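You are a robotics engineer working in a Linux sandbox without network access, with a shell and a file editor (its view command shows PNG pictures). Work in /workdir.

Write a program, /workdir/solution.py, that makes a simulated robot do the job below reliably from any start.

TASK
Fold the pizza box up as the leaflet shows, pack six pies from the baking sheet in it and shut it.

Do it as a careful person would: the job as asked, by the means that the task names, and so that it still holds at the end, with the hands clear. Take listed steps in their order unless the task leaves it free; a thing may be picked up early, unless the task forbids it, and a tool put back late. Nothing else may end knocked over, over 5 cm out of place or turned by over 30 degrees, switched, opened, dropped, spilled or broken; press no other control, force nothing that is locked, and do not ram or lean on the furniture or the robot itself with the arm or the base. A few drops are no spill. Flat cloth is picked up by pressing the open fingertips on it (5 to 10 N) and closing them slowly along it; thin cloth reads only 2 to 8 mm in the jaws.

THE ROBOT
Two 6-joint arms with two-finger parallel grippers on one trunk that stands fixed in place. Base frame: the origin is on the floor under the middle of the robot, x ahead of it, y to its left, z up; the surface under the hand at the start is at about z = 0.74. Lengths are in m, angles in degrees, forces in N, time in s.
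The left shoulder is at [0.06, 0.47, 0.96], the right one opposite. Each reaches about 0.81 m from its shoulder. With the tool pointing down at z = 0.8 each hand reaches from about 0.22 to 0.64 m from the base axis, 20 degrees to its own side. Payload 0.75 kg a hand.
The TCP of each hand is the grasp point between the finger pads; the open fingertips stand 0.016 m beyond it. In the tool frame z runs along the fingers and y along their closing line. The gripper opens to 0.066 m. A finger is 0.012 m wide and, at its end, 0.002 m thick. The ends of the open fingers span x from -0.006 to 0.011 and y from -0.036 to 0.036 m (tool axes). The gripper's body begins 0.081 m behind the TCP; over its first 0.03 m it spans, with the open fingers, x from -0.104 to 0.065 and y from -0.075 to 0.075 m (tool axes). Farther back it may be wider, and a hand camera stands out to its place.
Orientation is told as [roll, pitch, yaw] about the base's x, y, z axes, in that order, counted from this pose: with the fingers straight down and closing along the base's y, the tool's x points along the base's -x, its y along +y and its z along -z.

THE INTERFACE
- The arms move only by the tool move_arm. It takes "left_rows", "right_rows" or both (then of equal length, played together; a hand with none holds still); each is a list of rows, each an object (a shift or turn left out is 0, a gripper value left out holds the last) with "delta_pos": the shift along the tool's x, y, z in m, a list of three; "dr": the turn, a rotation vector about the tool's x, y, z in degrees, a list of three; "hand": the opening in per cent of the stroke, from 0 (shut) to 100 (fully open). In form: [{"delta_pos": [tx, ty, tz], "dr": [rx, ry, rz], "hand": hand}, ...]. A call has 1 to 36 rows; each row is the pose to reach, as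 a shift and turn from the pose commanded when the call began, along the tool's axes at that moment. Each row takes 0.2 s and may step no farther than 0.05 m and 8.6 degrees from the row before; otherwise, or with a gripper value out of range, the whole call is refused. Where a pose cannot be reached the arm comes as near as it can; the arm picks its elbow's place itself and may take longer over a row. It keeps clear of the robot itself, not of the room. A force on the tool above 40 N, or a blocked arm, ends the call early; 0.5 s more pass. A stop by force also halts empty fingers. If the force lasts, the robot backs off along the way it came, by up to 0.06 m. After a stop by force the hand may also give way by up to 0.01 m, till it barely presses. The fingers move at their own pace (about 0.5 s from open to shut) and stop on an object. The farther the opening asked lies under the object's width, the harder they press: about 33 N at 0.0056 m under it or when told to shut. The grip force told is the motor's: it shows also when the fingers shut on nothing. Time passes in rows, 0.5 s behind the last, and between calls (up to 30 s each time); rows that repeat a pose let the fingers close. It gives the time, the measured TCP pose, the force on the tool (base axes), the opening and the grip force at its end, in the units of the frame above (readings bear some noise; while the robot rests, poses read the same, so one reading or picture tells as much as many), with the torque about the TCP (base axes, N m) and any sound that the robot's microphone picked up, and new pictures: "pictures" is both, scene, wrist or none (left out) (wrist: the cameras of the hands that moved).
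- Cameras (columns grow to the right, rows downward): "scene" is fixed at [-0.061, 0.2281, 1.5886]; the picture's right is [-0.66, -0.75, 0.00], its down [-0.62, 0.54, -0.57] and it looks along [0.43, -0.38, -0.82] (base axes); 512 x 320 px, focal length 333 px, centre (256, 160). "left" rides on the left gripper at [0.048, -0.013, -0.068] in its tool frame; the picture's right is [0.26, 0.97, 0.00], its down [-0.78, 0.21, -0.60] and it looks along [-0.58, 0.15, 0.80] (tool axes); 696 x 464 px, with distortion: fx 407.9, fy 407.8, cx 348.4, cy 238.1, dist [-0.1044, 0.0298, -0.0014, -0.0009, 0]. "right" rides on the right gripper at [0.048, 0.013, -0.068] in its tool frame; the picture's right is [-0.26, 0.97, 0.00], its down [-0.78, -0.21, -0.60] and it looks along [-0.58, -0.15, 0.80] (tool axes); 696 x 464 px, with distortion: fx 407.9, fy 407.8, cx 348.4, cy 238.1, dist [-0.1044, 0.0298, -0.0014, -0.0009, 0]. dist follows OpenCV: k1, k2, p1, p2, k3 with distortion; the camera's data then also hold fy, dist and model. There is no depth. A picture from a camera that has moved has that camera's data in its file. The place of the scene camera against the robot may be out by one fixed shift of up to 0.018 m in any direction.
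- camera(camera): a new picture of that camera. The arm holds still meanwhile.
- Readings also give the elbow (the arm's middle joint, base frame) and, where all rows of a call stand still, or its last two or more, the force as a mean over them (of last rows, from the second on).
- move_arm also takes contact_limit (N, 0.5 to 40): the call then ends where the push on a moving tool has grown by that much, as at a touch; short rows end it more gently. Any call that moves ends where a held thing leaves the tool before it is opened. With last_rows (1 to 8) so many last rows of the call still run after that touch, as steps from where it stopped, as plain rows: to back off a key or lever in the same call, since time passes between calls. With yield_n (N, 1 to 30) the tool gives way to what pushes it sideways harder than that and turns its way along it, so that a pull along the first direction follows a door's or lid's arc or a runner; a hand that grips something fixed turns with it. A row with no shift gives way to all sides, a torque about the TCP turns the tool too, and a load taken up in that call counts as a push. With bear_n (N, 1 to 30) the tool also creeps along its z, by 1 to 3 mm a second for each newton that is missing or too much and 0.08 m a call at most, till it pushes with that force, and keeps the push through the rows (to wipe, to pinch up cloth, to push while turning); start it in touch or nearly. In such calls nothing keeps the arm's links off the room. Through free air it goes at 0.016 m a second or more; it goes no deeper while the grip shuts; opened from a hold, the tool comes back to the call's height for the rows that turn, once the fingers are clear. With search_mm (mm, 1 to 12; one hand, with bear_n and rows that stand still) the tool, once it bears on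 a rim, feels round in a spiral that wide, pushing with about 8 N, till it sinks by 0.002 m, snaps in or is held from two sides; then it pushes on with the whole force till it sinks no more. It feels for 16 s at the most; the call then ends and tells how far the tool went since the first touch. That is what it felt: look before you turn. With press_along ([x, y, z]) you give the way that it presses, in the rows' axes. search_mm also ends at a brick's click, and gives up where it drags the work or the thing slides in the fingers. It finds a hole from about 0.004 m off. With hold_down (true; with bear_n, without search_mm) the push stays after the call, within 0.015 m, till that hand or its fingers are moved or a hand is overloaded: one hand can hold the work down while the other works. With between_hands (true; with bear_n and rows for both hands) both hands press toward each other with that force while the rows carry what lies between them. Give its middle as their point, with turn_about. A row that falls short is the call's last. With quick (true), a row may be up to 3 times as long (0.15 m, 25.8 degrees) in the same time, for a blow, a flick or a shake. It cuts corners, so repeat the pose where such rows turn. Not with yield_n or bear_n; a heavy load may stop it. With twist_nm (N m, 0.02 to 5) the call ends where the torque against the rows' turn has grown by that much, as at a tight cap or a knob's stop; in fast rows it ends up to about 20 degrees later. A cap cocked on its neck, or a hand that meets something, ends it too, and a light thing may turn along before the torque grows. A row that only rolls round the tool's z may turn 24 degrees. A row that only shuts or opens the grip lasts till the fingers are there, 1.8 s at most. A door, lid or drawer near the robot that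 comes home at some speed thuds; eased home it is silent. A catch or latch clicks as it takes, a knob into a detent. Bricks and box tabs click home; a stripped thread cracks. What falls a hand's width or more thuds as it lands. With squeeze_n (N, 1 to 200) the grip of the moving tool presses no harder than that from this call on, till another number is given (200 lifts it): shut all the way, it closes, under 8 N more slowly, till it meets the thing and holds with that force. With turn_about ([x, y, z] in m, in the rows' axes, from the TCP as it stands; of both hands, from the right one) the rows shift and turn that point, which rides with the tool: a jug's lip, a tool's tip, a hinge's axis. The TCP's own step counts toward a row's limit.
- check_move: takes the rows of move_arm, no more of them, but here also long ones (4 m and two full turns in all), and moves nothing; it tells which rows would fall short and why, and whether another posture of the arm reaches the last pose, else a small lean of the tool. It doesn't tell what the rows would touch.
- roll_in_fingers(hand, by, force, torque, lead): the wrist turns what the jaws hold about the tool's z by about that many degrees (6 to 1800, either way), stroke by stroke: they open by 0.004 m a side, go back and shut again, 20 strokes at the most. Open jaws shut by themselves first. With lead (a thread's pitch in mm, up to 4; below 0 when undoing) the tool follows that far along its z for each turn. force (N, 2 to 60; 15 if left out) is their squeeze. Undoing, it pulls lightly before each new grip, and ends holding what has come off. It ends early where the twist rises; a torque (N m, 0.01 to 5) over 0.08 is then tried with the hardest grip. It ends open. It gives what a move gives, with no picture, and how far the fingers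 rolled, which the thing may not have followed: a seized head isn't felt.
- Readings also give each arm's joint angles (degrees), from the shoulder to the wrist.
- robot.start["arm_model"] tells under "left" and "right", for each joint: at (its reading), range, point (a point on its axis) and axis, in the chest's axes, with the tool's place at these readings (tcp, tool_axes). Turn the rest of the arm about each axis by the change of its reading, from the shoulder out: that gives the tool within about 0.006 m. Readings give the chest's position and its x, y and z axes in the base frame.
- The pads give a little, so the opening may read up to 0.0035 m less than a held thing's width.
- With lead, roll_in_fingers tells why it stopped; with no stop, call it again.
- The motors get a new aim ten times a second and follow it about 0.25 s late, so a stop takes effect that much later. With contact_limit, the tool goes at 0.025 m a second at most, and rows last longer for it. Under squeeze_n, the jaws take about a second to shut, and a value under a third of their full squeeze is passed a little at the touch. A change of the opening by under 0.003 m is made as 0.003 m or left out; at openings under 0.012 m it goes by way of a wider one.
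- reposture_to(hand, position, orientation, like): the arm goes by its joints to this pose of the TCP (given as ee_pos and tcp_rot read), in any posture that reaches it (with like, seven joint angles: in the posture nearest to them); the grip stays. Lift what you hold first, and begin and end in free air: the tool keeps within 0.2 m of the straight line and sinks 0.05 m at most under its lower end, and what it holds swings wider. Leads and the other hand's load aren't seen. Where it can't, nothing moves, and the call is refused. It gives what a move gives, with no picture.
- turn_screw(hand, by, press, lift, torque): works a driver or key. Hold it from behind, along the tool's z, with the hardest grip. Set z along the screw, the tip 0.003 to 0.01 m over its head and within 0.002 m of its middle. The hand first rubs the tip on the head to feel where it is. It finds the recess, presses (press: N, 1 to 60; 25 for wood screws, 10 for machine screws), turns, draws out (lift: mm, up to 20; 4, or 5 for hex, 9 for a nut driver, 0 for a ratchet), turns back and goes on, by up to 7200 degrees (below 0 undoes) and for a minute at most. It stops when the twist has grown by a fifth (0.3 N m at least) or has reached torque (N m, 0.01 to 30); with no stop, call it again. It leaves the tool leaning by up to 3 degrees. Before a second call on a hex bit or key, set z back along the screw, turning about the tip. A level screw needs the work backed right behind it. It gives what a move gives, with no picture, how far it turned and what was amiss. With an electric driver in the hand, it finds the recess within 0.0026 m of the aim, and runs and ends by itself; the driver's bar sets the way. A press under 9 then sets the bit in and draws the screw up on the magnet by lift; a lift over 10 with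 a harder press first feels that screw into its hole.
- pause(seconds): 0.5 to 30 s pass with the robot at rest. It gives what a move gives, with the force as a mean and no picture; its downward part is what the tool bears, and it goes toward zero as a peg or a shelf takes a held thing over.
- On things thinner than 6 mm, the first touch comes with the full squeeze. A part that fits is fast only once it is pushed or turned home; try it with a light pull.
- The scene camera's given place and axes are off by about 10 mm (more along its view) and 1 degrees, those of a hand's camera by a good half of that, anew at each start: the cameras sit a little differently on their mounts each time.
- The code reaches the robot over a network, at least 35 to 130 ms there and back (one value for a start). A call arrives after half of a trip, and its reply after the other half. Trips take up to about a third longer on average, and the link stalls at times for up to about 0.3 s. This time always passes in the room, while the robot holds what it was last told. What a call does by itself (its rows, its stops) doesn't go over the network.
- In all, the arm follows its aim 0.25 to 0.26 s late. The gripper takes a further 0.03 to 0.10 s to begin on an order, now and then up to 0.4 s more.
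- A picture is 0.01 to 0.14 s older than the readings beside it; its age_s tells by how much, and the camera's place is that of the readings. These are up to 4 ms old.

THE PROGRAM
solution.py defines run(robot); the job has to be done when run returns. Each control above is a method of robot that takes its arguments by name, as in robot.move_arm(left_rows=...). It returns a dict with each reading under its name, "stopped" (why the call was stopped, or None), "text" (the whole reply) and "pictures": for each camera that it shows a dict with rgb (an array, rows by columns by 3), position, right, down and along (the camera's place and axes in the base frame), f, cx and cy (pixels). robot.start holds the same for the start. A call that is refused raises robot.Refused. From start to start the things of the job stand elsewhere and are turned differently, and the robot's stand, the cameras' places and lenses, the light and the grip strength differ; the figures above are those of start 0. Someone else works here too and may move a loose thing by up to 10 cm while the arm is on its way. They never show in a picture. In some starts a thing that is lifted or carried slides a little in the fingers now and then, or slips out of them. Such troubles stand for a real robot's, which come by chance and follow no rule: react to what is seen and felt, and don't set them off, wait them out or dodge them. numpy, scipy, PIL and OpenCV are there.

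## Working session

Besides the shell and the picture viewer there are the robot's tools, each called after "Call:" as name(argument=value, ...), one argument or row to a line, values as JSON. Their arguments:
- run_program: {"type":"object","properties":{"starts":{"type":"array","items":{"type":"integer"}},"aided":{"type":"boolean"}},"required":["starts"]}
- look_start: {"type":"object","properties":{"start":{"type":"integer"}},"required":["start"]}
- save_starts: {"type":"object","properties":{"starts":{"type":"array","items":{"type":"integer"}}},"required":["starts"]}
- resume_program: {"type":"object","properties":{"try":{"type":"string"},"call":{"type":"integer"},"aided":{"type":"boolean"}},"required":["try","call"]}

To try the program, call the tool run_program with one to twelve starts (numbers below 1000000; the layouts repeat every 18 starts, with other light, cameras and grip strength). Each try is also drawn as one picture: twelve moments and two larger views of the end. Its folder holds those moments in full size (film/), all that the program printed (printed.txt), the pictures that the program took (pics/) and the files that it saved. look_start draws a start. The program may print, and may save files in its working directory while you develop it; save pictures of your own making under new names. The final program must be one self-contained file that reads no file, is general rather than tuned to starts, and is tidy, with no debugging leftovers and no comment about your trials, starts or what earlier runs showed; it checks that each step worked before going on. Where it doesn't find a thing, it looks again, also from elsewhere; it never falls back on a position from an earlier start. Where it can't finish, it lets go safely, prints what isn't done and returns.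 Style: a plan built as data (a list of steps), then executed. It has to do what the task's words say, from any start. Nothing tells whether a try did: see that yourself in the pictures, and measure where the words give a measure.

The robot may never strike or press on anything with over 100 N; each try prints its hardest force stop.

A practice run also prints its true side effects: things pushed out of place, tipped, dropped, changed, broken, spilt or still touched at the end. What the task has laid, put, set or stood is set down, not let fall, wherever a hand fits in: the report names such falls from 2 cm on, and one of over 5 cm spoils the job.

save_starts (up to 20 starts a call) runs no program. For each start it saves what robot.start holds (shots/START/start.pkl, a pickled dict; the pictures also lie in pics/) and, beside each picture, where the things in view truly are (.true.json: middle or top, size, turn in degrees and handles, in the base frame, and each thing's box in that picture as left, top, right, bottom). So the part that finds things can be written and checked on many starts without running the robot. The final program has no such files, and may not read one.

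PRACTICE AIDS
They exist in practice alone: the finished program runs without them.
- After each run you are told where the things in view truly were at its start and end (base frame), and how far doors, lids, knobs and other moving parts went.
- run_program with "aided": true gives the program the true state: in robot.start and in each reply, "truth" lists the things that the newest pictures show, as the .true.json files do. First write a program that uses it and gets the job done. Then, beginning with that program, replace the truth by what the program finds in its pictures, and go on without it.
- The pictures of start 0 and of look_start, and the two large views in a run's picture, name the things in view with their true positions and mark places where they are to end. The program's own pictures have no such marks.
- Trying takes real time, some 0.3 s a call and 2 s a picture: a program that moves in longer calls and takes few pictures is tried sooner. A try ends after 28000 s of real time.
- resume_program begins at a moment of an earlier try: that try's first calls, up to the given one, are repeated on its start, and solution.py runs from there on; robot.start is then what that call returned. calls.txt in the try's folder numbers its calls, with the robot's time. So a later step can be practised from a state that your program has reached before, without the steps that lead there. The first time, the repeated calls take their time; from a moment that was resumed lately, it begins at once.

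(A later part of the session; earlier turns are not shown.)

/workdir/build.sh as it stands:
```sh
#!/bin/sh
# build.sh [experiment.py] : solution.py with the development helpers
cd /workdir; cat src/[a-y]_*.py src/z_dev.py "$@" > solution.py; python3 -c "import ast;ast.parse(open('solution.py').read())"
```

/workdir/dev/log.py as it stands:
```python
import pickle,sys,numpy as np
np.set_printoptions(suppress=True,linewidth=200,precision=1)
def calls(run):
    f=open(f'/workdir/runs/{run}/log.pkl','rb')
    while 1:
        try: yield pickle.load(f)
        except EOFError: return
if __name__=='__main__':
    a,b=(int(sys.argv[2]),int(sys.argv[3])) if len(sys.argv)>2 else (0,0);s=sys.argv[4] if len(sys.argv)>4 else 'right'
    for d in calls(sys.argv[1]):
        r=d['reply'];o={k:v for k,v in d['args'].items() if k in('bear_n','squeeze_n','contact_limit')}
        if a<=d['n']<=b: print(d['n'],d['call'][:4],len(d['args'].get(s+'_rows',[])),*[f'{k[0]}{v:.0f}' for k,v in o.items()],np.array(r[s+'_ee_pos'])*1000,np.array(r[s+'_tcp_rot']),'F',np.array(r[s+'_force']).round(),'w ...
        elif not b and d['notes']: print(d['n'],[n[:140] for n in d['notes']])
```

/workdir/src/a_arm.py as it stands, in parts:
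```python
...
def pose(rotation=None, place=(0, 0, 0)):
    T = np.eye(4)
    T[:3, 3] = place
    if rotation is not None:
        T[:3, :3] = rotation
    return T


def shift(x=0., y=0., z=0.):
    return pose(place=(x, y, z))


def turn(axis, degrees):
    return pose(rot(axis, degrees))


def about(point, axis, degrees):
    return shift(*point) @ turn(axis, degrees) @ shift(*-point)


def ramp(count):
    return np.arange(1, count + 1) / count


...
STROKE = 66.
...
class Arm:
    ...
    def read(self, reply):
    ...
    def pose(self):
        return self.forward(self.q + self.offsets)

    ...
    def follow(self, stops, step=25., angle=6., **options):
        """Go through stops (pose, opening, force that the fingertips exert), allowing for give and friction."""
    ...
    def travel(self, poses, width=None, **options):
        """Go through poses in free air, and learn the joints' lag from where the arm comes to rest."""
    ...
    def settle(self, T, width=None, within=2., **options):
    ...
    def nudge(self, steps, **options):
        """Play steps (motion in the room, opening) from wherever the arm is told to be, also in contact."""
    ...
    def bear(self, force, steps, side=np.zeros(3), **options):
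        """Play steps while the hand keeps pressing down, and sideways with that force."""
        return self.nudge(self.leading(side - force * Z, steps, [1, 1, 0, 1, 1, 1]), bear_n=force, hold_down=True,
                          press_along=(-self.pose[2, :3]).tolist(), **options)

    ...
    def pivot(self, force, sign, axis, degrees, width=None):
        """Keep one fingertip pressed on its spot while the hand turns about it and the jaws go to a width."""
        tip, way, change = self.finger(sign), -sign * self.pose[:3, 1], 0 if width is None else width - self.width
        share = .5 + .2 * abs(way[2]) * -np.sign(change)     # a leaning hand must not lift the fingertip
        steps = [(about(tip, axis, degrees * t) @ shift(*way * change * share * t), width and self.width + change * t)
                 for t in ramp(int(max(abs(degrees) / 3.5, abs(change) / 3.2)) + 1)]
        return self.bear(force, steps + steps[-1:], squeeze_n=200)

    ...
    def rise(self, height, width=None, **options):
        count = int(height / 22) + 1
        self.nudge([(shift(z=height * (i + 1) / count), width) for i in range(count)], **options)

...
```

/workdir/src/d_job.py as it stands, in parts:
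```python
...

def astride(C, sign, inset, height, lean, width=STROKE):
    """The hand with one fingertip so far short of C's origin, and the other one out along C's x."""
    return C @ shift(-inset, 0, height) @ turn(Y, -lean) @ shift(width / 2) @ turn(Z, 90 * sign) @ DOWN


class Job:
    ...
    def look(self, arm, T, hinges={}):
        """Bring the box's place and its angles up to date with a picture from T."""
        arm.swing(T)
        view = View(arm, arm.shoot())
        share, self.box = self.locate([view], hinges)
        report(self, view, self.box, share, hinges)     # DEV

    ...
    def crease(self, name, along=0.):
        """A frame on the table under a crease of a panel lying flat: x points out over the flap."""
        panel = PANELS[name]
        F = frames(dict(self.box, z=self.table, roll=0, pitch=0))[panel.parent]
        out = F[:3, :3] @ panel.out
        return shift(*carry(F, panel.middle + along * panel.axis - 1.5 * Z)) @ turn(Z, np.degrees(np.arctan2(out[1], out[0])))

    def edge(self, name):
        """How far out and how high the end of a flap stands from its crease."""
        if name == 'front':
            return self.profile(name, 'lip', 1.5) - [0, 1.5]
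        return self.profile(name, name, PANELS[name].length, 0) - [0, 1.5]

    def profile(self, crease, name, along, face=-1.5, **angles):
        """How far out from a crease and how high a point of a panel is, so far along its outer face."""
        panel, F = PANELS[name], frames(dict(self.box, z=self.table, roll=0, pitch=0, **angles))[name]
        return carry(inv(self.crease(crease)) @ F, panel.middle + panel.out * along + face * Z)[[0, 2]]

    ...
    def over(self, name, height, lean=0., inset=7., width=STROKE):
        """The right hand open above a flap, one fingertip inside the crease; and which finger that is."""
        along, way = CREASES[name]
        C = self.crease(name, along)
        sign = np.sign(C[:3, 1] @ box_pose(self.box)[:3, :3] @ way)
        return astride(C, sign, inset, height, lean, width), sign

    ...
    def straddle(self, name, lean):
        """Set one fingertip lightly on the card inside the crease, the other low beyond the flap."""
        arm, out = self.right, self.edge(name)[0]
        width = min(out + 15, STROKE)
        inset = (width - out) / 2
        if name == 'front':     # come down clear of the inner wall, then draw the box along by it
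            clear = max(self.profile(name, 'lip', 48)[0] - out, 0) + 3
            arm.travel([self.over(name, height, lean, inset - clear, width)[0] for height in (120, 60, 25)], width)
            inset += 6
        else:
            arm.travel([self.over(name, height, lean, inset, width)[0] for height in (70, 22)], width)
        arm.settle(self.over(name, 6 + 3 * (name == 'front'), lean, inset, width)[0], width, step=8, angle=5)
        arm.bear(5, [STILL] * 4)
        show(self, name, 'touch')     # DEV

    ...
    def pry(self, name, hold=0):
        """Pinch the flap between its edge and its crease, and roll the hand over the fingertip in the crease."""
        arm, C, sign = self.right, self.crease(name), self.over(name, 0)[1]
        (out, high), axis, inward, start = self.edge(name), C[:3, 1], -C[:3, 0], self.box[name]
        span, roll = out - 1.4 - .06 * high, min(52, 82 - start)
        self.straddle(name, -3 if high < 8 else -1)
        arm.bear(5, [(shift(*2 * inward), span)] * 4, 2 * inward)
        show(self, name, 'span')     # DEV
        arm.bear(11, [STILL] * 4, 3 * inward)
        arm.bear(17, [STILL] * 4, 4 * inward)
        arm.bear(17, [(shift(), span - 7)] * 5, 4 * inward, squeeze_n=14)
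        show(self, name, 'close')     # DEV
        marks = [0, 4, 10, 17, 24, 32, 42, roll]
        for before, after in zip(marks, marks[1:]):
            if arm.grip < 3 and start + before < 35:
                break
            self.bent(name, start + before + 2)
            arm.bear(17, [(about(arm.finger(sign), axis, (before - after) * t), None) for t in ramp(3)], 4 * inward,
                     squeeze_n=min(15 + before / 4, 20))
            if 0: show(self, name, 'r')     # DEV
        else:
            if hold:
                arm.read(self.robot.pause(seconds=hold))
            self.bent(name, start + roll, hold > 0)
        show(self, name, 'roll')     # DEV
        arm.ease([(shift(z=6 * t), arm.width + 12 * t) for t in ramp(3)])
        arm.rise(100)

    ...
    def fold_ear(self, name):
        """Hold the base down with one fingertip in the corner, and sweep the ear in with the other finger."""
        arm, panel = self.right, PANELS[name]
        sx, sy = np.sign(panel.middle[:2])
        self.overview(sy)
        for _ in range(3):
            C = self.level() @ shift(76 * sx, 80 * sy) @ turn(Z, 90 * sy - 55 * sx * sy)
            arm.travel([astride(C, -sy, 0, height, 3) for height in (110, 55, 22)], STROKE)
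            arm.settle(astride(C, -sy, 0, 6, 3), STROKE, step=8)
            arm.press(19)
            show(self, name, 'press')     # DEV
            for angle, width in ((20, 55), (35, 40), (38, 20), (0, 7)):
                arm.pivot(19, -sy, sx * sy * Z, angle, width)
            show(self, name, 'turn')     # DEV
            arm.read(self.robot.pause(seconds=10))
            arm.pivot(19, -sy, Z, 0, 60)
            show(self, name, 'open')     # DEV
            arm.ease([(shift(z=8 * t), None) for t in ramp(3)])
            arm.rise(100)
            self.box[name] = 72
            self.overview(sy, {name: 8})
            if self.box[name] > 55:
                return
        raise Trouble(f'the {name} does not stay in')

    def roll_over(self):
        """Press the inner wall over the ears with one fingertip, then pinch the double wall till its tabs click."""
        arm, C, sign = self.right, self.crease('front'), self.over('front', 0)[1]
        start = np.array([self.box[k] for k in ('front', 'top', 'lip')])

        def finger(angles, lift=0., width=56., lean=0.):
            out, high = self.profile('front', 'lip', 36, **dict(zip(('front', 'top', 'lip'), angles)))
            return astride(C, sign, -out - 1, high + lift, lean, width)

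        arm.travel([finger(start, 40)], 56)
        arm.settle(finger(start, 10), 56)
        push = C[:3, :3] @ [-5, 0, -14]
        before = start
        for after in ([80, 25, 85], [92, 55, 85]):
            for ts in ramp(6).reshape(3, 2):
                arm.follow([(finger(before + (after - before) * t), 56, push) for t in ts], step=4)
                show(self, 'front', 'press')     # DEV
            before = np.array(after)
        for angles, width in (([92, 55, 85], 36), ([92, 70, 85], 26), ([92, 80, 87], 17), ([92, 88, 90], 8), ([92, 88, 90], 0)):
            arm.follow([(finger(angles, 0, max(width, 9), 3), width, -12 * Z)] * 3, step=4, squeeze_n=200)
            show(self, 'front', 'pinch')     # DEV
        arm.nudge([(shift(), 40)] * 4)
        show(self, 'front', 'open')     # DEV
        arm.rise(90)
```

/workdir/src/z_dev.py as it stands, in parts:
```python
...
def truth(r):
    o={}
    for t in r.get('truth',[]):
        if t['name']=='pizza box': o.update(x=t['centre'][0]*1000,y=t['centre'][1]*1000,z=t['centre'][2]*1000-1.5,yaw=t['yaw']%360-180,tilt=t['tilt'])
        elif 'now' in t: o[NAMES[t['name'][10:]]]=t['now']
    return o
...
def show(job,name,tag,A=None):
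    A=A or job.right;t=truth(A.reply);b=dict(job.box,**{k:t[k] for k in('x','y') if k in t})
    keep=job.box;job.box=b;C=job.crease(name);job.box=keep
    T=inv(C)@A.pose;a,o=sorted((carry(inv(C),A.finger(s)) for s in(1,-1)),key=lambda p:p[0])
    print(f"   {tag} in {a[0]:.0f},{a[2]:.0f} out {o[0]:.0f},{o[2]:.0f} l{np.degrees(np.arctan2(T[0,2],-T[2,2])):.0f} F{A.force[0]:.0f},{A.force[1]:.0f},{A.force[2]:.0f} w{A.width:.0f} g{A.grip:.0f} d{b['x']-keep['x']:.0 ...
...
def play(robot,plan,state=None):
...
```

Call:
resume_program(
  try="027_start0",
  call=307,
  aided=true,
)

```text
start 0: the program ran to its end; ended at 952 s after 165 calls; force stops 1, the hardest at 45 N; side effects: none; picture: runs/033_start0/film.png
truly, at the start (base frame, m): pizza box middle [0.368, -0.277, 0.741], turned 178.0 degrees; pie middle [0.316, 0.184, 0.755], turned -74.0 degrees; pizza box inside top [0.368, -0.279, 0.743], turned 178.0 degrees; pie middle [0.413, 0.118, 0.755], turned 138.0 degrees; pie middle [0.479, 0.215, 0.755], turned -148.0 degrees; pie middle [0.331, 0.102, 0.755], turned 175.0 degrees; pie middle [0.494, 0.134, 0.755], turned 101.0 degrees; pie middle [0.397, 0.2, 0.755], turned -111.0 degrees; baking sheet middle [0.405, 0.159, 0.744], turned 101.0 degrees; pizza box front wall middle [0.373, -0.145, 0.741], turned to -0.0 degrees (shut 90.0, open 0.0); pizza box wall top middle [0.374, -0.116, 0.741], turned to -0.0 degrees (shut 90.0, open 0.0); pizza box right front ear middle [0.246, -0.14, 0.741], turned to -0.0 degrees (shut 90.0, open 0.0); pizza box inner wall middle [0.375, -0.088, 0.741], turned to 0.0 degrees (shut 90.0, open 0.0); pizza box right side middle [0.241, -0.273, 0.741], turned to 0.0 degrees (shut 90.0,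 open 0.0); pizza box left front ear middle [0.5, -0.149, 0.741], turned to -0.0 degrees (shut 90.0, open 0.0); pizza box left side middle [0.495, -0.281, 0.741], turned to 0.0 degrees (shut 90.0, open 0.0)
truly, at the end (base frame, m): pizza box middle [0.367, -0.331, 0.742], turned 169.0 degrees; pie middle [0.316, 0.184, 0.755], turned -74.0 degrees; pizza box inside top [0.367, -0.332, 0.743], turned 169.0 degrees; pie middle [0.413, 0.118, 0.755], turned 138.0 degrees; pie middle [0.479, 0.215, 0.755], turned -148.0 degrees; pie middle [0.331, 0.102, 0.755], turned 175.0 degrees; pie middle [0.494, 0.134, 0.755], turned 101.0 degrees; pie middle [0.397, 0.2, 0.755], turned -111.0 degrees; pizza box inner wall middle [0.396, -0.184, 0.791], turned to 77.3 degrees (shut 90.0, open 0.0); pizza box front wall middle [0.393, -0.203, 0.753], turned to 25.9 degrees (shut 90.0, open 0.0); pizza box left front ear middle [0.468, -0.236, 0.773], turned to 71.3 degrees (shut 90.0, open 0.0); pizza box right front ear middle [0.313, -0.207, 0.771], turned to 75.2 degrees (shut 90.0, open 0.0); pizza box left side middle [0.473, -0.352, 0.766], turned to 76.2 degrees (shut 90.0, open 0.0); pizza box right side middle [0.264, -0.31, 0.767], turned to 80.6 degrees (shut 90.0, open 0.0); pizza box left back ear middle [0.425, -0.454, 0.773], turned to 76.9 degrees (shut 90.0, open 0.0); pizza box right back ear middle [0.268, -0.427, 0.771], turned to 68.6 degrees (shut 90.0, open 0.0)
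truly, parts that move: pizza box front wall turns from 90 (shut) to 0 (open) degrees: -0 at the start, -0.1 to 49.6 on the way, 25.9 at the end; pizza box wall top turns from 90 (shut) to 0 (open) degrees: -0 at the start, -0 to 12.8 on the way, 7.5 at the end; pizza box right front ear turns from 90 (shut) to 0 (open) degrees: -0 at the start, -27.8 to 127.4 on the way, 75.2 at the end; pizza box inner wall turns from 90 (shut) to 0 (open) degrees: 0 at the start, 0 to 131.4 on the way, 77.3 at the end; pizza box right side turns from 90 (shut) to 0 (open) degrees: 0 at the start, 0 to 147.9 on the way, 80.6 at the end; pizza box left front ear turns from 90 (shut) to 0 (open) degrees: -0 at the start, -25.2 to 121.3 on the way, 71.3 at the end; pizza box left side turns from 90 (shut) to 0 (open) degrees: 0 at the start, 0 to 146.8 on the way, 76.2 at the end; pizza box right lid wing turns from 90 (shut) to 0 (open) degrees: 21.7 at the start, 21.7 to 21.7 on the way, 21.7 at the end
press in -23,-25 out 14,-21 l2 F2,4,20 w66 g0 d-1,-1,-1 a-12.4 far side=81.1 near side=87.9 
   turn in 2,-25 out 9,-24 l3 F0,6,18 w9 g0 d-21,-25,-16 a127.0 far side=81.1 near side=81.5 
   open in 1,-25 out 49,-22 l3 F-4,-3,23 w60 g0 d-22,-30,-16 a75.3 far side=81.1 near side=80.9 
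 look6 sh0.71 ov0.99 at 378,-303,-10 err[0.6 2.5 0.1 0.7] near front ear=98/75.3
== fold_ear near back ear @ 404
 look7 sh0.86 ov0.99 at 378,-303,-11 err[1.  3.2 0.2 0.5]
   press in -28,-24 out 9,-21 l1 F-4,-2,19 w65 g0 d-1,-3,-0 a-12.5 far side=81.1 near side=80.9 
   turn in -22,-24 out -17,-24 l3 F2,-3,14 w6 g0 d-2,-2,-0 a118.2 far side=81.1 near side=87.6 
   open in -22,-24 out 25,-21 l3 F-1,3,14 w60 g0 d-4,2,-0 a69.0 far side=81.1 near side=87.2 
 look8 sh0.84 ov0.99 at 374,-299,-11 err[ 0.8  2.6 -0.2  0.1] near back ear=71/69.0
== fold_ear far back ear @ 422
 look9 sh0.91 ov0.99 at 374,-298,-11 err[1.  3.6 0.4 0.1]
   press in -28,-24 out 10,-21 l2 F2,-0,16 w66 g0 d-1,-4,-0 a-10.6 far side=81.1 near side=87.2 
   turn in -31,-24 out -26,-24 l2 F-6,0,22 w6 g0 d-2,-7,-1 a129.9 far side=79.4 near side=87.2 
   open in -31,-24 out 16,-21 l2 F-1,2,17 w59 g0 d-1,-7,-1 a77.2 far side=78.7 near side=87.2 
 look10 sh0.88 ov0.99 at 374,-302,-11 err[0.7 2.9 0.5 0.9] far back ear=72/77.2
== watch far side far front ear lip @ 440
== frontlook @ 440
 look11 sh0.75 ov0.93 at 374,-303,-11 err[ 1.1  2.  -1.1  0.9] front=1/0.0
== pry front 12 @ 442
   touch in -2,6 out 64,3 l-3 F-0,0,0 w66 g0 d-3,-9,-1 a-0.0 far side=78.7 far front ear=71.2 lip=76.9 
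   span in 5,3 out 63,-0 l-3 F0,1,9 w58 g1 d-3,-15,-1 a0.0 far side=78.7 far front ear=71.1 lip=76.9 
   close in 6,3 out 61,0 l-3 F-0,2,18 w55 g12 d-3,-15,-1 a-0.0 far side=78.7 far front ear=71.1 lip=82.7 
   roll in 3,5 out 40,45 l48 F-4,3,18 w55 g13 d-3,-15,-1 a49.6 far side=76.2 far front ear=75.9 lip=88.0 
== frontlook @ 459
 look12 sh0.67 ov0.91 at 373,-317,-11 err[ 1.5  1.1 -1.3  0.8] front=29/26.6
== pry front 12 @ 461
   touch in -14,3 out 52,1 l-1 F-2,-2,10 w66 g0 d-2,-1,-1 a26.5 far side=76.2 far front ear=71.6 lip=77.6 
   span in -0,3 out 49,2 l-1 F5,7,7 w49 g4 d-3,-5,-1 a32.1 far side=76.2 far front ear=71.4 lip=77.5 
   close in 0,3 out 43,2 l-2 F5,7,17 w42 g2 d-3,-6,-1 a40.3 far side=76.2 far front ear=71.4 lip=77.4 
   roll in 0,3 out 43,2 l-2 F5,7,17 w42 g2 d-3,-6,-1 a40.3 far side=76.2 far front ear=71.4 lip=77.4 
== frontlook @ 470
 look13 sh0.71 ov0.95 at 369,-329,-11 err[ 2.3  1.8 -0.9  0.4] front=27/25.9
== end @ 472
```

```bash
cd /workdir; head -41 runs/033_start0/printed.txt | cut -c1-130; python3 dev/log.py 033_start0;  python3 dev/log.py 033_start0 392 398
```

```text
== w @ 307
== inspect far side @ 307
 look0 sh0.77 ov0.93 at 409,-269,4 err[1.6 2.4 0.1 0.7] far side=76/75.6
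== overbend far side 150 @ 309
   press in -41,3 out 24,6 l3 F0,0,17 w66 g0 d-2,-2,-1 a75.6 
   lean in -42,4 out -6,37 l42 F-8,0,28 w49 g0 d-1,-2,0 a110.3 
   over in -39,4 out -13,27 l42 F-0,1,22 w35 g0 d-3,-3,0 a123.8 
   over in -34,7 out -18,22 l43 F1,-1,2 w21 g2 d-3,-3,0 a136.3  the held thing left the tool;
   over in -32,9 out -19,20 l42 F9,2,10 w17 g7 d-6,-4,0 a139.3 
   over in -32,9 out -20,20 l42 F4,-0,21 w16 g7 d-6,-4,0 a140.8 
   back in -35,3 out 19,11 l9 F-2,-3,23 w55 g0 d-8,-5,0 a87.2 
== inspect near side @ 328
 look1 sh0.60 ov0.98 at 401,-268,4 err[ 1.3  4.8 -1.8  0.3] near side=78/78.4
== overbend near side 150 @ 330
   press in -43,3 out 19,5 l2 F-2,-2,19 w62 g0 d-1,-5,-0 a78.4 
   lean in -43,4 out -7,36 l42 F-2,-2,21 w48 g0 d-2,-5,-0 a109.9 
   over in -41,4 out -16,27 l43 F-8,-7,20 w34 g0 d-2,-5,-0 a124.7 
   over in -38,4 out -22,19 l43 F-9,-7,17 w22 g5 d-2,-5,-0 a141.5 
   over in -34,8 out -23,19 l44 F1,0,7 w16 g5 d-2,-5,-0 a142.5  the held thing left the tool;
   over in -34,8 out -23,18 l44 F-0,-2,19 w15 g9 d-2,-5,-0 a144.1 
   back in -35,3 out 18,12 l9 F-5,-1,21 w54 g0 d-1,-5,-0 a88.0 
== watch top @ 348
== inspect lip @ 348
 look2 sh0.51 ov0.98 at 400,-270,4 err[-0.1  2.6  0.3  0.2] lip=71/69.9
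== overbend lip 145 @ 350
   press in -38,2 out 21,4 l2 F3,3,15 w59 g0 d0,-3,-0 a69.9 top=6.2 
   lean in -38,3 out -4,33 l41 F-6,-5,21 w45 g0 d0,-3,-0 a101.0 top=11.3 
   over in -35,3 out -11,24 l42 F-5,-3,21 w32 g0 d0,-3,-0 a114.0 top=12.8 
   over in -33,3 out -17,17 l41 F-5,-2,23 w22 g0 d0,-3,-0 a131.4 top=12.2 
   back in -33,2 out 18,10 l9 F-2,1,21 w52 g0 d0,-3,-0 a77.3 top=7.7 
== watch far side near side @ 367
== fold_ear far front ear @ 367
 look3 sh0.65 ov0.98 at 400,-273,4 err[1.3 2.4 0.  0.5]
   press in -22,-25 out 15,-22 l1 F8,5,20 w65 g0 d-1,-2,-0 a-10.4 far side=87.1 near side=88.0 
   turn in -22,-25 out -15,-24 l2 F-6,-3,22 w8 g0 d-1,-2,1 a121.1 far side=81.9 near side=87.9 
   open in -22,-24 out 25,-22 l2 F4,5,21 w60 g0 d-1,-2,-0 a71.6 far side=81.4 near side=87.9 
 look4 sh0.70 ov0.98 at 399,-275,5 err[1.  2.  0.9 0.5] far front ear=75/71.6
== fold_ear near front ear @ 385
 look5 sh0.69 ov0.98 at 399,-276,5 err[0.8 1.5 1.  0.5]
   press in -23,-25 out 14,-21 l2 F2,4,20 w66 g0 d-1,-1,-1 a-12.4 far side=81.1 near side=87.9 
   turn in 2,-25 out 9,-24 l3 F0,6,18 w9 g0 d-21,-25,-16 a127.0 far side=81.1 near side=81.5 
321 ['stopped in row 6 (right hand): the held thing left the tool; the commanded pose is now the measured one']
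342 ['stopped in row 3 (right hand): the held thing left the tool; the commanded pose is now the measured one']
417 ['stopped (right hand): the force on the tool passed its limit at 45 N (the readings are from after the stop); the commanded pose is now the m']
392 move 4 b10 [ 289.8 -186.5  760.3] [ 2.3  1.  62.8] F [ 0.  2. 11.] w65.9 g0 
393 move 4 b14 [ 289.9 -186.6  760.3] [ 2.2  1.  62.9] F [ 1.  2. 18.] w65.9 g0 
394 move 4 b19 [ 289.9 -186.7  760.3] [ 2.2  1.  63. ] F [ 2.  4. 20.] w65.9 g0 
395 move 7 b19 s200 [ 299.4 -182.9  759.7] [ 1.6  0.6 44.7] F [-1.  1. 20.] w55.1 g0 
396 move 12 b19 s200 [ 308.2 -184.1  759.2] [ 0.9  0.9 15.7] F [-6. -2. 23.] w43.6 g6 
397 move 12 b19 s200 [ 318.5 -197.1  758.6] [  1.5   0.4 -28.5] F [-0.  5. 20.] w19.8 g0 
398 move 6 b19 s200 [ 315.4 -202.   758.7] [  1.9   0.5 -29. ] F [ 0.  6. 18.] w8.6 g0 
```

```bash
cd /workdir/dev; python3 - <<'E'
from lib import *
from log import calls
for d in calls('033_start0'):
    if d['n'] in (377,378,379,395,396,397,414,415,416,417,418,432,433,434):
        t=truth(d['reply']);print(d['n'],{k:round(v,1) for k,v in t.items() if 'side' in k or 'ear' in k[-3:] or k in('yaw','tilt')},np.array(d['reply']['right_moment']))
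E
```

```text
377 {'yaw': 4.0, 'tilt': 0, 'far front ear': 67.9, 'far side': 91.9, 'near front ear': -12.4, 'near side': 87.9, 'far back ear': -10.7} [-0.4  0.1 -0.1]
378 {'yaw': 4.0, 'tilt': 0, 'far front ear': 106.2, 'far side': 82.0, 'near front ear': -12.4, 'near side': 87.9, 'far back ear': -10.7} [-0.1 -0.2 -0.2]
379 {'yaw': 5.0, 'tilt': 0, 'far front ear': 121.1, 'far side': 81.9, 'near front ear': -12.4, 'near side': 87.9, 'far back ear': -10.7} [ 0.  -0.2 -0.1]
395 {'yaw': 5.0, 'tilt': 0, 'near front ear': 10.9, 'near side': 92.0, 'far front ear': 71.5, 'far side': 81.1, 'near back ear': -12.5} [-0.5 -0.2  0.2]
396 {'yaw': -10.0, 'tilt': 0, 'near front ear': 28.1, 'near side': 94.2, 'far front ear': 71.3, 'far side': 81.1, 'near back ear': -12.5} [-0.1 -0.2  0.9]
397 {'yaw': -11.0, 'tilt': 0, 'near front ear': 99.5, 'near side': 81.8, 'far front ear': 71.3, 'far side': 81.1, 'near back ear': -12.5} [-0.3  0.2  0.1]
414 {'yaw': -11.0, 'tilt': 0, 'near back ear': 67.2, 'near side': 91.9, 'far back ear': -10.6, 'far side': 81.1, 'near front ear': 75.3} [ 0.5 -0.3 -0.1]
415 {'yaw': -11.0, 'tilt': 0, 'near back ear': 104.5, 'near side': 89.9, 'far back ear': -10.6, 'far side': 81.1, 'near front ear': 75.3} [ 0.1  0.1 -0.1]
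416 {'yaw': -11.0, 'tilt': 0, 'near back ear': 118.2, 'near side': 87.6, 'far back ear': -10.6, 'far side': 81.1, 'near front ear': 75.2} [ 0.1 -0.1  0. ]
417 {'yaw': -11.0, 'tilt': 0, 'near back ear': 117.3, 'near side': 87.3, 'far back ear': -10.6, 'far side': 81.1, 'near front ear': 75.2} [ 0.1 -0.1 -0. ]
418 {'yaw': -11.0, 'tilt': 0, 'near back ear': 69.0, 'near side': 87.2, 'far back ear': -10.6, 'far side': 81.1, 'near front ear': 75.2} [ 0.5  0.1 -0. ]
432 {'yaw': -11.0, 'tilt': 0, 'far back ear': 68.7, 'far side': 91.8, 'near back ear': 69.0, 'near side': 87.2, 'far front ear': 71.2} [ 0.5 -0.2  0.2]
433 {'yaw': -12.0, 'tilt': 0, 'far back ear': 113.2, 'far side': 79.9, 'near back ear': 68.9, 'near side': 87.2, 'far front ear': 71.2} [ 0.2 -0.3  0.2]
434 {'yaw': -12.0, 'tilt': 0, 'far back ear': 129.9, 'far side': 79.4, 'near back ear': 68.9, 'far front ear': 71.2, 'near side': 87.2} [ 0.1 -0.   0.1]
```

```bash
cd /workdir; python3 - <<'E'
s=open('src/d_job.py').read()
s=s.replace("if arm.grip < 3 and start + before < 35:","if arm.grip < 3 and start < 18:")
s=s.replace("shift(76 * sx, 80 * sy) @ turn(Z, 90 * sy - 55 * sx * sy)","shift(87 * sx - 3 * (sx < 0), 86 * sy) @ turn(Z, 90 * sy - 47 * sx * sy)")
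s=s.replace("((20, 55), (35, 40), (38, 20), (0, 7))","((17, 52), (30, 34), (43, 20), (0, 8))").replace("arm.pivot(19, -sy, Z, 0, 60)","arm.pivot(19, -sy, Z, 0, 50)")
s=s.replace("return self.profile(name, 'lip', 1.5) - [0, 1.5]","return self.profile(name, 'lip', 1.5) + [1.5, -1.5]").replace("inset += 6","inset += 4").replace("6 + 3 * (name == 'front')","6 + (name == 'front')")
a=s.index("    def roll_over")
s=s[:a]+'''    def roll_over(self):
        """Press the inner wall over the ears with one fingertip, then pinch the double wall till its tabs click."""
        arm, C, sign = self.right, self.crease('front'), self.over('front', 0)[1]
        before = np.array([self.box['front'], self.box['top'], self.box['lip'], 54])

        def stop(stage, force, lift=0.):
            out, high = self.profile('front', 'lip', 36, **dict(zip(('front', 'top', 'lip'), stage)))
            width = min(stage[3] - out, STROKE)
            return astride(C, sign, -out - 1, high + lift, 0, width), width, C[:3, :3] @ [0, 0, -force]

        arm.travel([stop(before, 0, 40)[0]], stop(before, 0)[1])
        arm.settle(stop(before, 0, 10)[0])
        for *after, force in ROLL:
            arm.follow([stop(before + (after - before) * t, force) for t in ramp(6)], step=5, squeeze_n=200)
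            show(self, 'front', 'roll')     # DEV
            before = np.array(after)
        arm.nudge([(shift(), 0)] * 5)
        show(self, 'front', 'shut')     # DEV
        arm.nudge([(shift(), 40)] * 4)
        show(self, 'front', 'open')     # DEV
        arm.rise(90)
'''
s=s.replace("\n\ndef astride",'''
ROLL = [        # angles of front wall, top and inner wall; the outer fingertip's distance from the crease; the push
    (72, 9, 90, 32, 6), (91, 10, 92, 12, 6), (92, 12, 112, 5, 7), (92, 14, 132, 2, 9), (92, 45, 121, 0, 12), (92, 88, 90, -1, 12)]


def astride''',1)
open('src/d_job.py','w').write(s)
E
cat > exp/e1.py <<'E'
def watch(job,*a): WATCH[:]=a
def frontlook(job):
    job.look(job.right, job.over('front',150)[0], {'front':4})
def run(robot):
    global VERBOSE
    VERBOSE=70
    play(robot,[(watch,'top','lip','far side','far front ear','near front ear'),('pry','front',12),(frontlook,),('roll_over',),('overview',1)],'/workdir/runs/033_start0/state472.pkl')
E
./build.sh exp/e1.py; cd dev; python3 fake.py | grep -v ==
```

```text
(no output)
```

Call:
resume_program(
  try="033_start0",
  call=472,
  aided=true,
)

```text
start 0: the program ran to its end; ended at 1014 s after 32 calls; force stops 2, the hardest at 46 N; side effects: none; picture: runs/034_start0/film.png
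truly, at the start (base frame, m): pizza box middle [0.368, -0.277, 0.741], turned 178.0 degrees; pie middle [0.316, 0.184, 0.755], turned -74.0 degrees; pizza box inside top [0.368, -0.279, 0.743], turned 178.0 degrees; pie middle [0.413, 0.118, 0.755], turned 138.0 degrees; pie middle [0.479, 0.215, 0.755], turned -148.0 degrees; pie middle [0.331, 0.102, 0.755], turned 175.0 degrees; pie middle [0.494, 0.134, 0.755], turned 101.0 degrees; pie middle [0.397, 0.2, 0.755], turned -111.0 degrees; baking sheet middle [0.405, 0.159, 0.744], turned 101.0 degrees; pizza box front wall middle [0.373, -0.145, 0.741], turned to -0.0 degrees (shut 90.0, open 0.0); pizza box wall top middle [0.374, -0.116, 0.741], turned to -0.0 degrees (shut 90.0, open 0.0); pizza box right front ear middle [0.246, -0.14, 0.741], turned to -0.0 degrees (shut 90.0, open 0.0); pizza box inner wall middle [0.375, -0.088, 0.741], turned to 0.0 degrees (shut 90.0, open 0.0); pizza box right side middle [0.241, -0.273, 0.741], turned to 0.0 degrees (shut 90.0, open 0.0); pizza box left front ear middle [0.5, -0.149, 0.741], turned to -0.0 degrees (shut 90.0, open 0.0); pizza box left side middle [0.495, -0.281, 0.741], turned to 0.0 degrees (shut 90.0, open 0.0)
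truly, at the end (base frame, m): pizza box middle [0.444, -0.401, 0.742], turned -114.0 degrees; pie middle [0.316, 0.184, 0.755], turned -74.0 degrees; pizza box inside top [0.446, -0.402, 0.743], turned -114.0 degrees; pie middle [0.413, 0.118, 0.755], turned 138.0 degrees; pie middle [0.479, 0.215, 0.755], turned -148.0 degrees; pie middle [0.331, 0.102, 0.755], turned 175.0 degrees; pie middle [0.494, 0.134, 0.755], turned 101.0 degrees; pie middle [0.397, 0.2, 0.755], turned -111.0 degrees; pizza box inner wall middle [0.336, -0.354, 0.798], turned to 79.5 degrees (shut 90.0, open 0.0); pizza box wall top middle [0.316, -0.345, 0.784], turned to 25.6 degrees (shut 90.0, open 0.0); pizza box left front ear middle [0.377, -0.291, 0.768], turned to 84.9 degrees (shut 90.0, open 0.0); pizza box left side middle [0.485, -0.307, 0.767], turned to 87.2 degrees (shut 90.0, open 0.0); pizza box right side middle [0.403, -0.495, 0.767], turned to 88.0 degrees (shut 90.0, open 0.0); pizza box left back ear middle [0.575, -0.376, 0.768], turned to 76.4 degrees (shut 90.0, open 0.0); pizza box right back ear middle [0.518, -0.516, 0.768], turned to 68.2 degrees (shut 90.0, open 0.0); pizza box back wall middle [0.565, -0.454, 0.742], turned to 0.0 degrees (shut 90.0, open 0.0)
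truly, parts that move: pizza box front wall turns from 90 (shut) to 0 (open) degrees: -0 at the start, -0.1 to 91.4 on the way, 50.4 at the end; pizza box wall top turns from 90 (shut) to 0 (open) degrees: -0 at the start, -0 to 57.6 on the way, 25.6 at the end; pizza box right front ear turns from 90 (shut) to 0 (open) degrees: -0 at the start, -27.8 to 127.4 on the way, 85.6 at the end; pizza box inner wall turns from 90 (shut) to 0 (open) degrees: 0 at the start, 0 to 132.7 on the way, 79.5 at the end; pizza box right side turns from 90 (shut) to 0 (open) degrees: 0 at the start, 0 to 147.9 on the way, 88 at the end; pizza box left front ear turns from 90 (shut) to 0 (open) degrees: -0 at the start, -25.2 to 129.4 on the way, 84.9 at the end; pizza box left side turns from 90 (shut) to 0 (open) degrees: 0 at the start, 0 to 146.8 on the way, 87.2 at the end; pizza box right lid wing turns from 90 (shut) to 0 (open) degrees: 21.7 at the start, 21.7 to 21.7 on the way, 21.7 at the end
== watch top lip far side far front ear near front ear @ 472
== pry front 12 @ 472
   touch in -9,3 out 57,2 l-1 F-3,-2,12 w66 g0 d-2,-2,-0 a25.9 top=7.5 lip=77.3 far side=76.2 far front ear=71.3 near front ear=75.2 
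   span in -1,3 out 50,2 l-1 F3,4,5 w52 g1 d-2,-4,-0 a30.2 top=7.5 lip=77.2 far side=76.2 far front ear=71.1 near front ear=74.9 
   close in -1,3 out 44,1 l-2 F3,5,16 w45 g3 d-2,-4,-0 a39.1 top=7.5 lip=77.2 far side=76.2 far front ear=71.1 near front ear=75.0 
   roll in -2,4 out 26,36 l49 F-3,2,20 w42 g0 d-2,-4,-0 a89.1 top=7.5 lip=75.4 far side=76.7 far front ear=93.4 near front ear=89.4 
   # 489 stopped in row 5 (right hand): the held thing left the tool; the comma
== frontlook @ 489
 look0 sh0.82 ov0.95 at 371,-336,-13 err[ 1.8  2.7 -0.1  0.5] front=51/50.5
== roll_over @ 491
   roll in -10,64 out 39,64 l-0 F4,5,1 w49 g0 d-3,-4,1 a64.0 top=8.8 lip=93.6 far side=76.8 far front ear=87.7 near front ear=83.0 
   roll in -31,56 out 18,56 l0 F1,3,7 w49 g0 d-3,-4,1 a83.4 top=8.9 lip=93.7 far side=82.7 far front ear=116.1 near front ear=105.0 
   roll in -38,50 out 3,49 l-0 F-10,-7,36 w41 g7 d0,0,-0 a91.4 top=10.1 lip=94.0 far side=90.7 far front ear=129.4 near front ear=116.4 
   # 497 stopped in row 2 (right hand): the force on the tool passed its limit 
   roll in -35,50 out 6,50 l-0 F1,1,-0 w41 g1 d1,-1,-0 a88.7 top=11.4 lip=96.1 far side=88.9 far front ear=89.5 near front ear=89.3  the force on the tool passed 
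   roll in -13,24 out 4,24 l-0 F-5,-4,11 w17 g10 d-2,-8,-0 a90.5 top=28.3 lip=132.7 far side=89.7 far front ear=89.9 near front ear=90.0 
   roll in -7,20 out 4,20 l-0 F-6,-5,15 w10 g11 d-1,-7,-0 a90.6 top=51.7 lip=124.0 far side=90.1 far front ear=90.0 near front ear=90.0 
   shut in -4,18 out 4,18 l-0 F-3,-3,9 w8 g34 d-1,-7,-0 t1 a90.6 top=57.6 lip=121.7 far side=90.2 far front ear=90.0 near front ear=90.0 
   open in -33,15 out 8,15 l-1 F-2,-2,3 w40 g2 d1,4,-0 a83.0 top=32.5 lip=100.4 far side=89.9 far front ear=89.2 near front ear=89.2 
== overview 1 @ 502
 look1 sh0.46 ov0.98 at 421,-394,-24 err[-22.6   6.9  -0.5 -89.5]
== end @ 504
```

```bash
cd /workdir
cat > exp/e1.py <<'E'
def watch(job,*a): WATCH[:]=a
def t(self):
        arm, C, sign = self.right, self.crease('front'), self.over('front', 0)[1]
        before = np.array([self.box['front'], self.box['top'], self.box['lip'], 54])
        def stop(stage, force, lift=0.):
            out, high = self.profile('front', 'lip', 36, **dict(zip(('front', 'top', 'lip'), stage)))
            width = min(stage[3] - out, STROKE)
            return astride(C, sign, -out - 1, high + lift, 0, width), width, C[:3, :3] @ [0, 0, -force]
        arm.travel([stop(before, 0, 40)[0]], stop(before, 0)[1])
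        arm.settle(stop(before, 0, 10)[0])
        for *after, force in ROLL[:5]:
            arm.follow([stop(before + (after - before) * t, force) for t in ramp(6)], step=5, squeeze_n=200)
            before = np.array(after)
        show(self, 'front', 'roll')
        arm.nudge([(shift(), 0)] * 5)
        show(self, 'front', 'shut')
        for f in (10,18,24,30):
            arm.bear(f,[(shift(),0)]*3,squeeze_n=200 if f<20 else 25)
            show(self, 'front', 'bear%d'%f)
        arm.bear(22,[(about(arm.pose[:3,3],C[:3,1],-10*t),None) for t in ramp(4)])
        show(self, 'front', 'lean')
        arm.bear(22,[(about(arm.pose[:3,3],C[:3,1],20*t),None) for t in ramp(6)])
        show(self, 'front', 'lean')
def run(robot):
    global VERBOSE
    VERBOSE=70
    play(robot,[(watch,'top','lip'),(t,)],'/workdir/runs/034_start0/state491.pkl')
E
./build.sh exp/e1.py
```

```text
(no output)
```

Call:
resume_program(
  try="034_start0",
  call=491,
  aided=true,
)

```text
start 0: the program ran to its end; ended at 1010 s after 14 calls; force stops 3, the hardest at 46 N; side effects: pie box is still touched; pie box inner is still touched; picture: runs/035_start0/film.png
truly, at the start (base frame, m): pizza box middle [0.368, -0.277, 0.741], turned 178.0 degrees; pie middle [0.316, 0.184, 0.755], turned -74.0 degrees; pizza box inside top [0.368, -0.279, 0.743], turned 178.0 degrees; pie middle [0.413, 0.118, 0.755], turned 138.0 degrees; pie middle [0.479, 0.215, 0.755], turned -148.0 degrees; pie middle [0.331, 0.102, 0.755], turned 175.0 degrees; pie middle [0.494, 0.134, 0.755], turned 101.0 degrees; pie middle [0.397, 0.2, 0.755], turned -111.0 degrees; baking sheet middle [0.405, 0.159, 0.744], turned 101.0 degrees; pizza box front wall middle [0.373,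 -0.145, 0.741], turned to -0.0 degrees (shut 90.0, open 0.0); pizza box wall top middle [0.374, -0.116, 0.741], turned to -0.0 degrees (shut 90.0, open 0.0); pizza box right front ear middle [0.246, -0.14, 0.741], turned to -0.0 degrees (shut 90.0, open 0.0); pizza box inner wall middle [0.375, -0.088, 0.741], turned to 0.0 degrees (shut 90.0, open 0.0); pizza box right side middle [0.241, -0.273, 0.741], turned to 0.0 degrees (shut 90.0, open 0.0); pizza box left front ear middle [0.5, -0.149, 0.741], turned to -0.0 degrees (shut 90.0, open 0.0); pizza box left side middle [0.495, -0.281, 0.741], turned to 0.0 degrees (shut 90.0, open 0.0)
truly, at the end (base frame, m): pizza box middle [0.376, -0.325, 0.742], turned 167.0 degrees; pie middle [0.316, 0.184, 0.755], turned -74.0 degrees; pizza box inside top [0.375, -0.327, 0.743], turned 167.0 degrees; pie middle [0.413, 0.118, 0.755], turned 138.0 degrees; pie middle [0.479, 0.215, 0.755], turned -148.0 degrees; pie middle [0.331, 0.102, 0.755], turned 175.0 degrees; pie middle [0.494, 0.134, 0.755], turned 101.0 degrees; pie middle [0.397, 0.2, 0.755], turned -111.0 degrees; pizza box inner wall middle [0.397, -0.235, 0.777], turned to 136.4 degrees (shut 90.0, open 0.0); pizza box front wall middle [0.4, -0.221, 0.767], turned to 90.1 degrees (shut 90.0, open 0.0); pizza box wall top middle [0.4, -0.222, 0.796], turned to 14.6 degrees (shut 90.0, open 0.0); pizza box right side middle [0.277, -0.302, 0.767], turned to 89.4 degrees (shut 90.0, open 0.0); pizza box left side middle [0.475, -0.348, 0.767], turned to 89.4 degrees (shut 90.0, open 0.0); pizza box left back ear middle [0.423, -0.449, 0.767], turned to 76.6 degrees (shut 90.0, open 0.0); pizza box right back ear middle [0.277, -0.419, 0.767], turned to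 68.2 degrees (shut 90.0, open 0.0); pizza box back wall middle [0.346, -0.454, 0.742], turned to -0.0 degrees (shut 90.0, open 0.0)
truly, parts that move: pizza box front wall turns from 90 (shut) to 0 (open) degrees: -0 at the start, -0 to 91.3 on the way, 90.1 at the end; pizza box wall top turns from 90 (shut) to 0 (open) degrees: -0 at the start, -0 to 14.6 on the way, 14.6 at the end; pizza box right front ear turns from 90 (shut) to 0 (open) degrees: -0 at the start, -0 to 119.7 on the way, 89.7 at the end; pizza box inner wall turns from 90 (shut) to 0 (open) degrees: 0 at the start, 0 to 136.4 on the way, 136.4 at the end; pizza box right side turns from 90 (shut) to 0 (open) degrees: 0 at the start, 0 to 89.5 on the way, 89.4 at the end; pizza box left front ear turns from 90 (shut) to 0 (open) degrees: -0 at the start, -0 to 93.8 on the way, 76.8 at the end; pizza box left side turns from 90 (shut) to 0 (open) degrees: 0 at the start, 0 to 92.1 on the way, 89.4 at the end; pizza box left back ear turns from 90 (shut) to 0 (open) degrees: 76.9 at the start, 76.6 to 76.9 on the way, 76.6 at the end
== watch top lip @ 491
== t @ 491
   # 497 stopped in row 3 (right hand): the force on the tool passed its limit 
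   # 498 stopped in row 5 (right hand): the force on the tool passed its limit 
   roll in -24,53 out 4,53 l0 F0,0,5 w28 g9 d0,-2,-0 a89.8 top=6.9 lip=100.2  the force on the tool passed 
   shut in -0,58 out -0,58 l1 F-0,2,4 w0 g26 d0,-6,-0 a77.1 top=10.2 lip=96.7 
   bear10 in -6,54 out -6,54 l1 F1,0,6 w0 g26 d0,-6,-0 a80.4 top=11.4 lip=110.1 
   bear18 in -8,50 out -8,50 l0 F-1,-1,18 w0 g26 d0,-6,-0 a83.1 top=12.4 lip=117.4 
   bear24 in -21,37 out -21,37 l-1 F2,-1,4 w0 g26 d-1,-2,-0 a86.6 top=13.0 lip=124.5 
   bear30 in -35,17 out -35,17 l-2 F1,-1,5 w0 g26 d1,8,-0 a87.2 top=12.9 lip=126.3 
   # 504 stopped in row 4 (right hand): the force on the tool passed its limit 
   lean in -31,3 out -31,3 l8 F1,0,2 w0 g25 d5,11,-0 a89.4 top=13.9 lip=133.3  the force on the tool passed 
   lean in -39,3 out -39,3 l-12 F-4,-5,31 w0 g25 d5,11,-0 a90.1 top=14.6 lip=136.4 
== end @ 505
```

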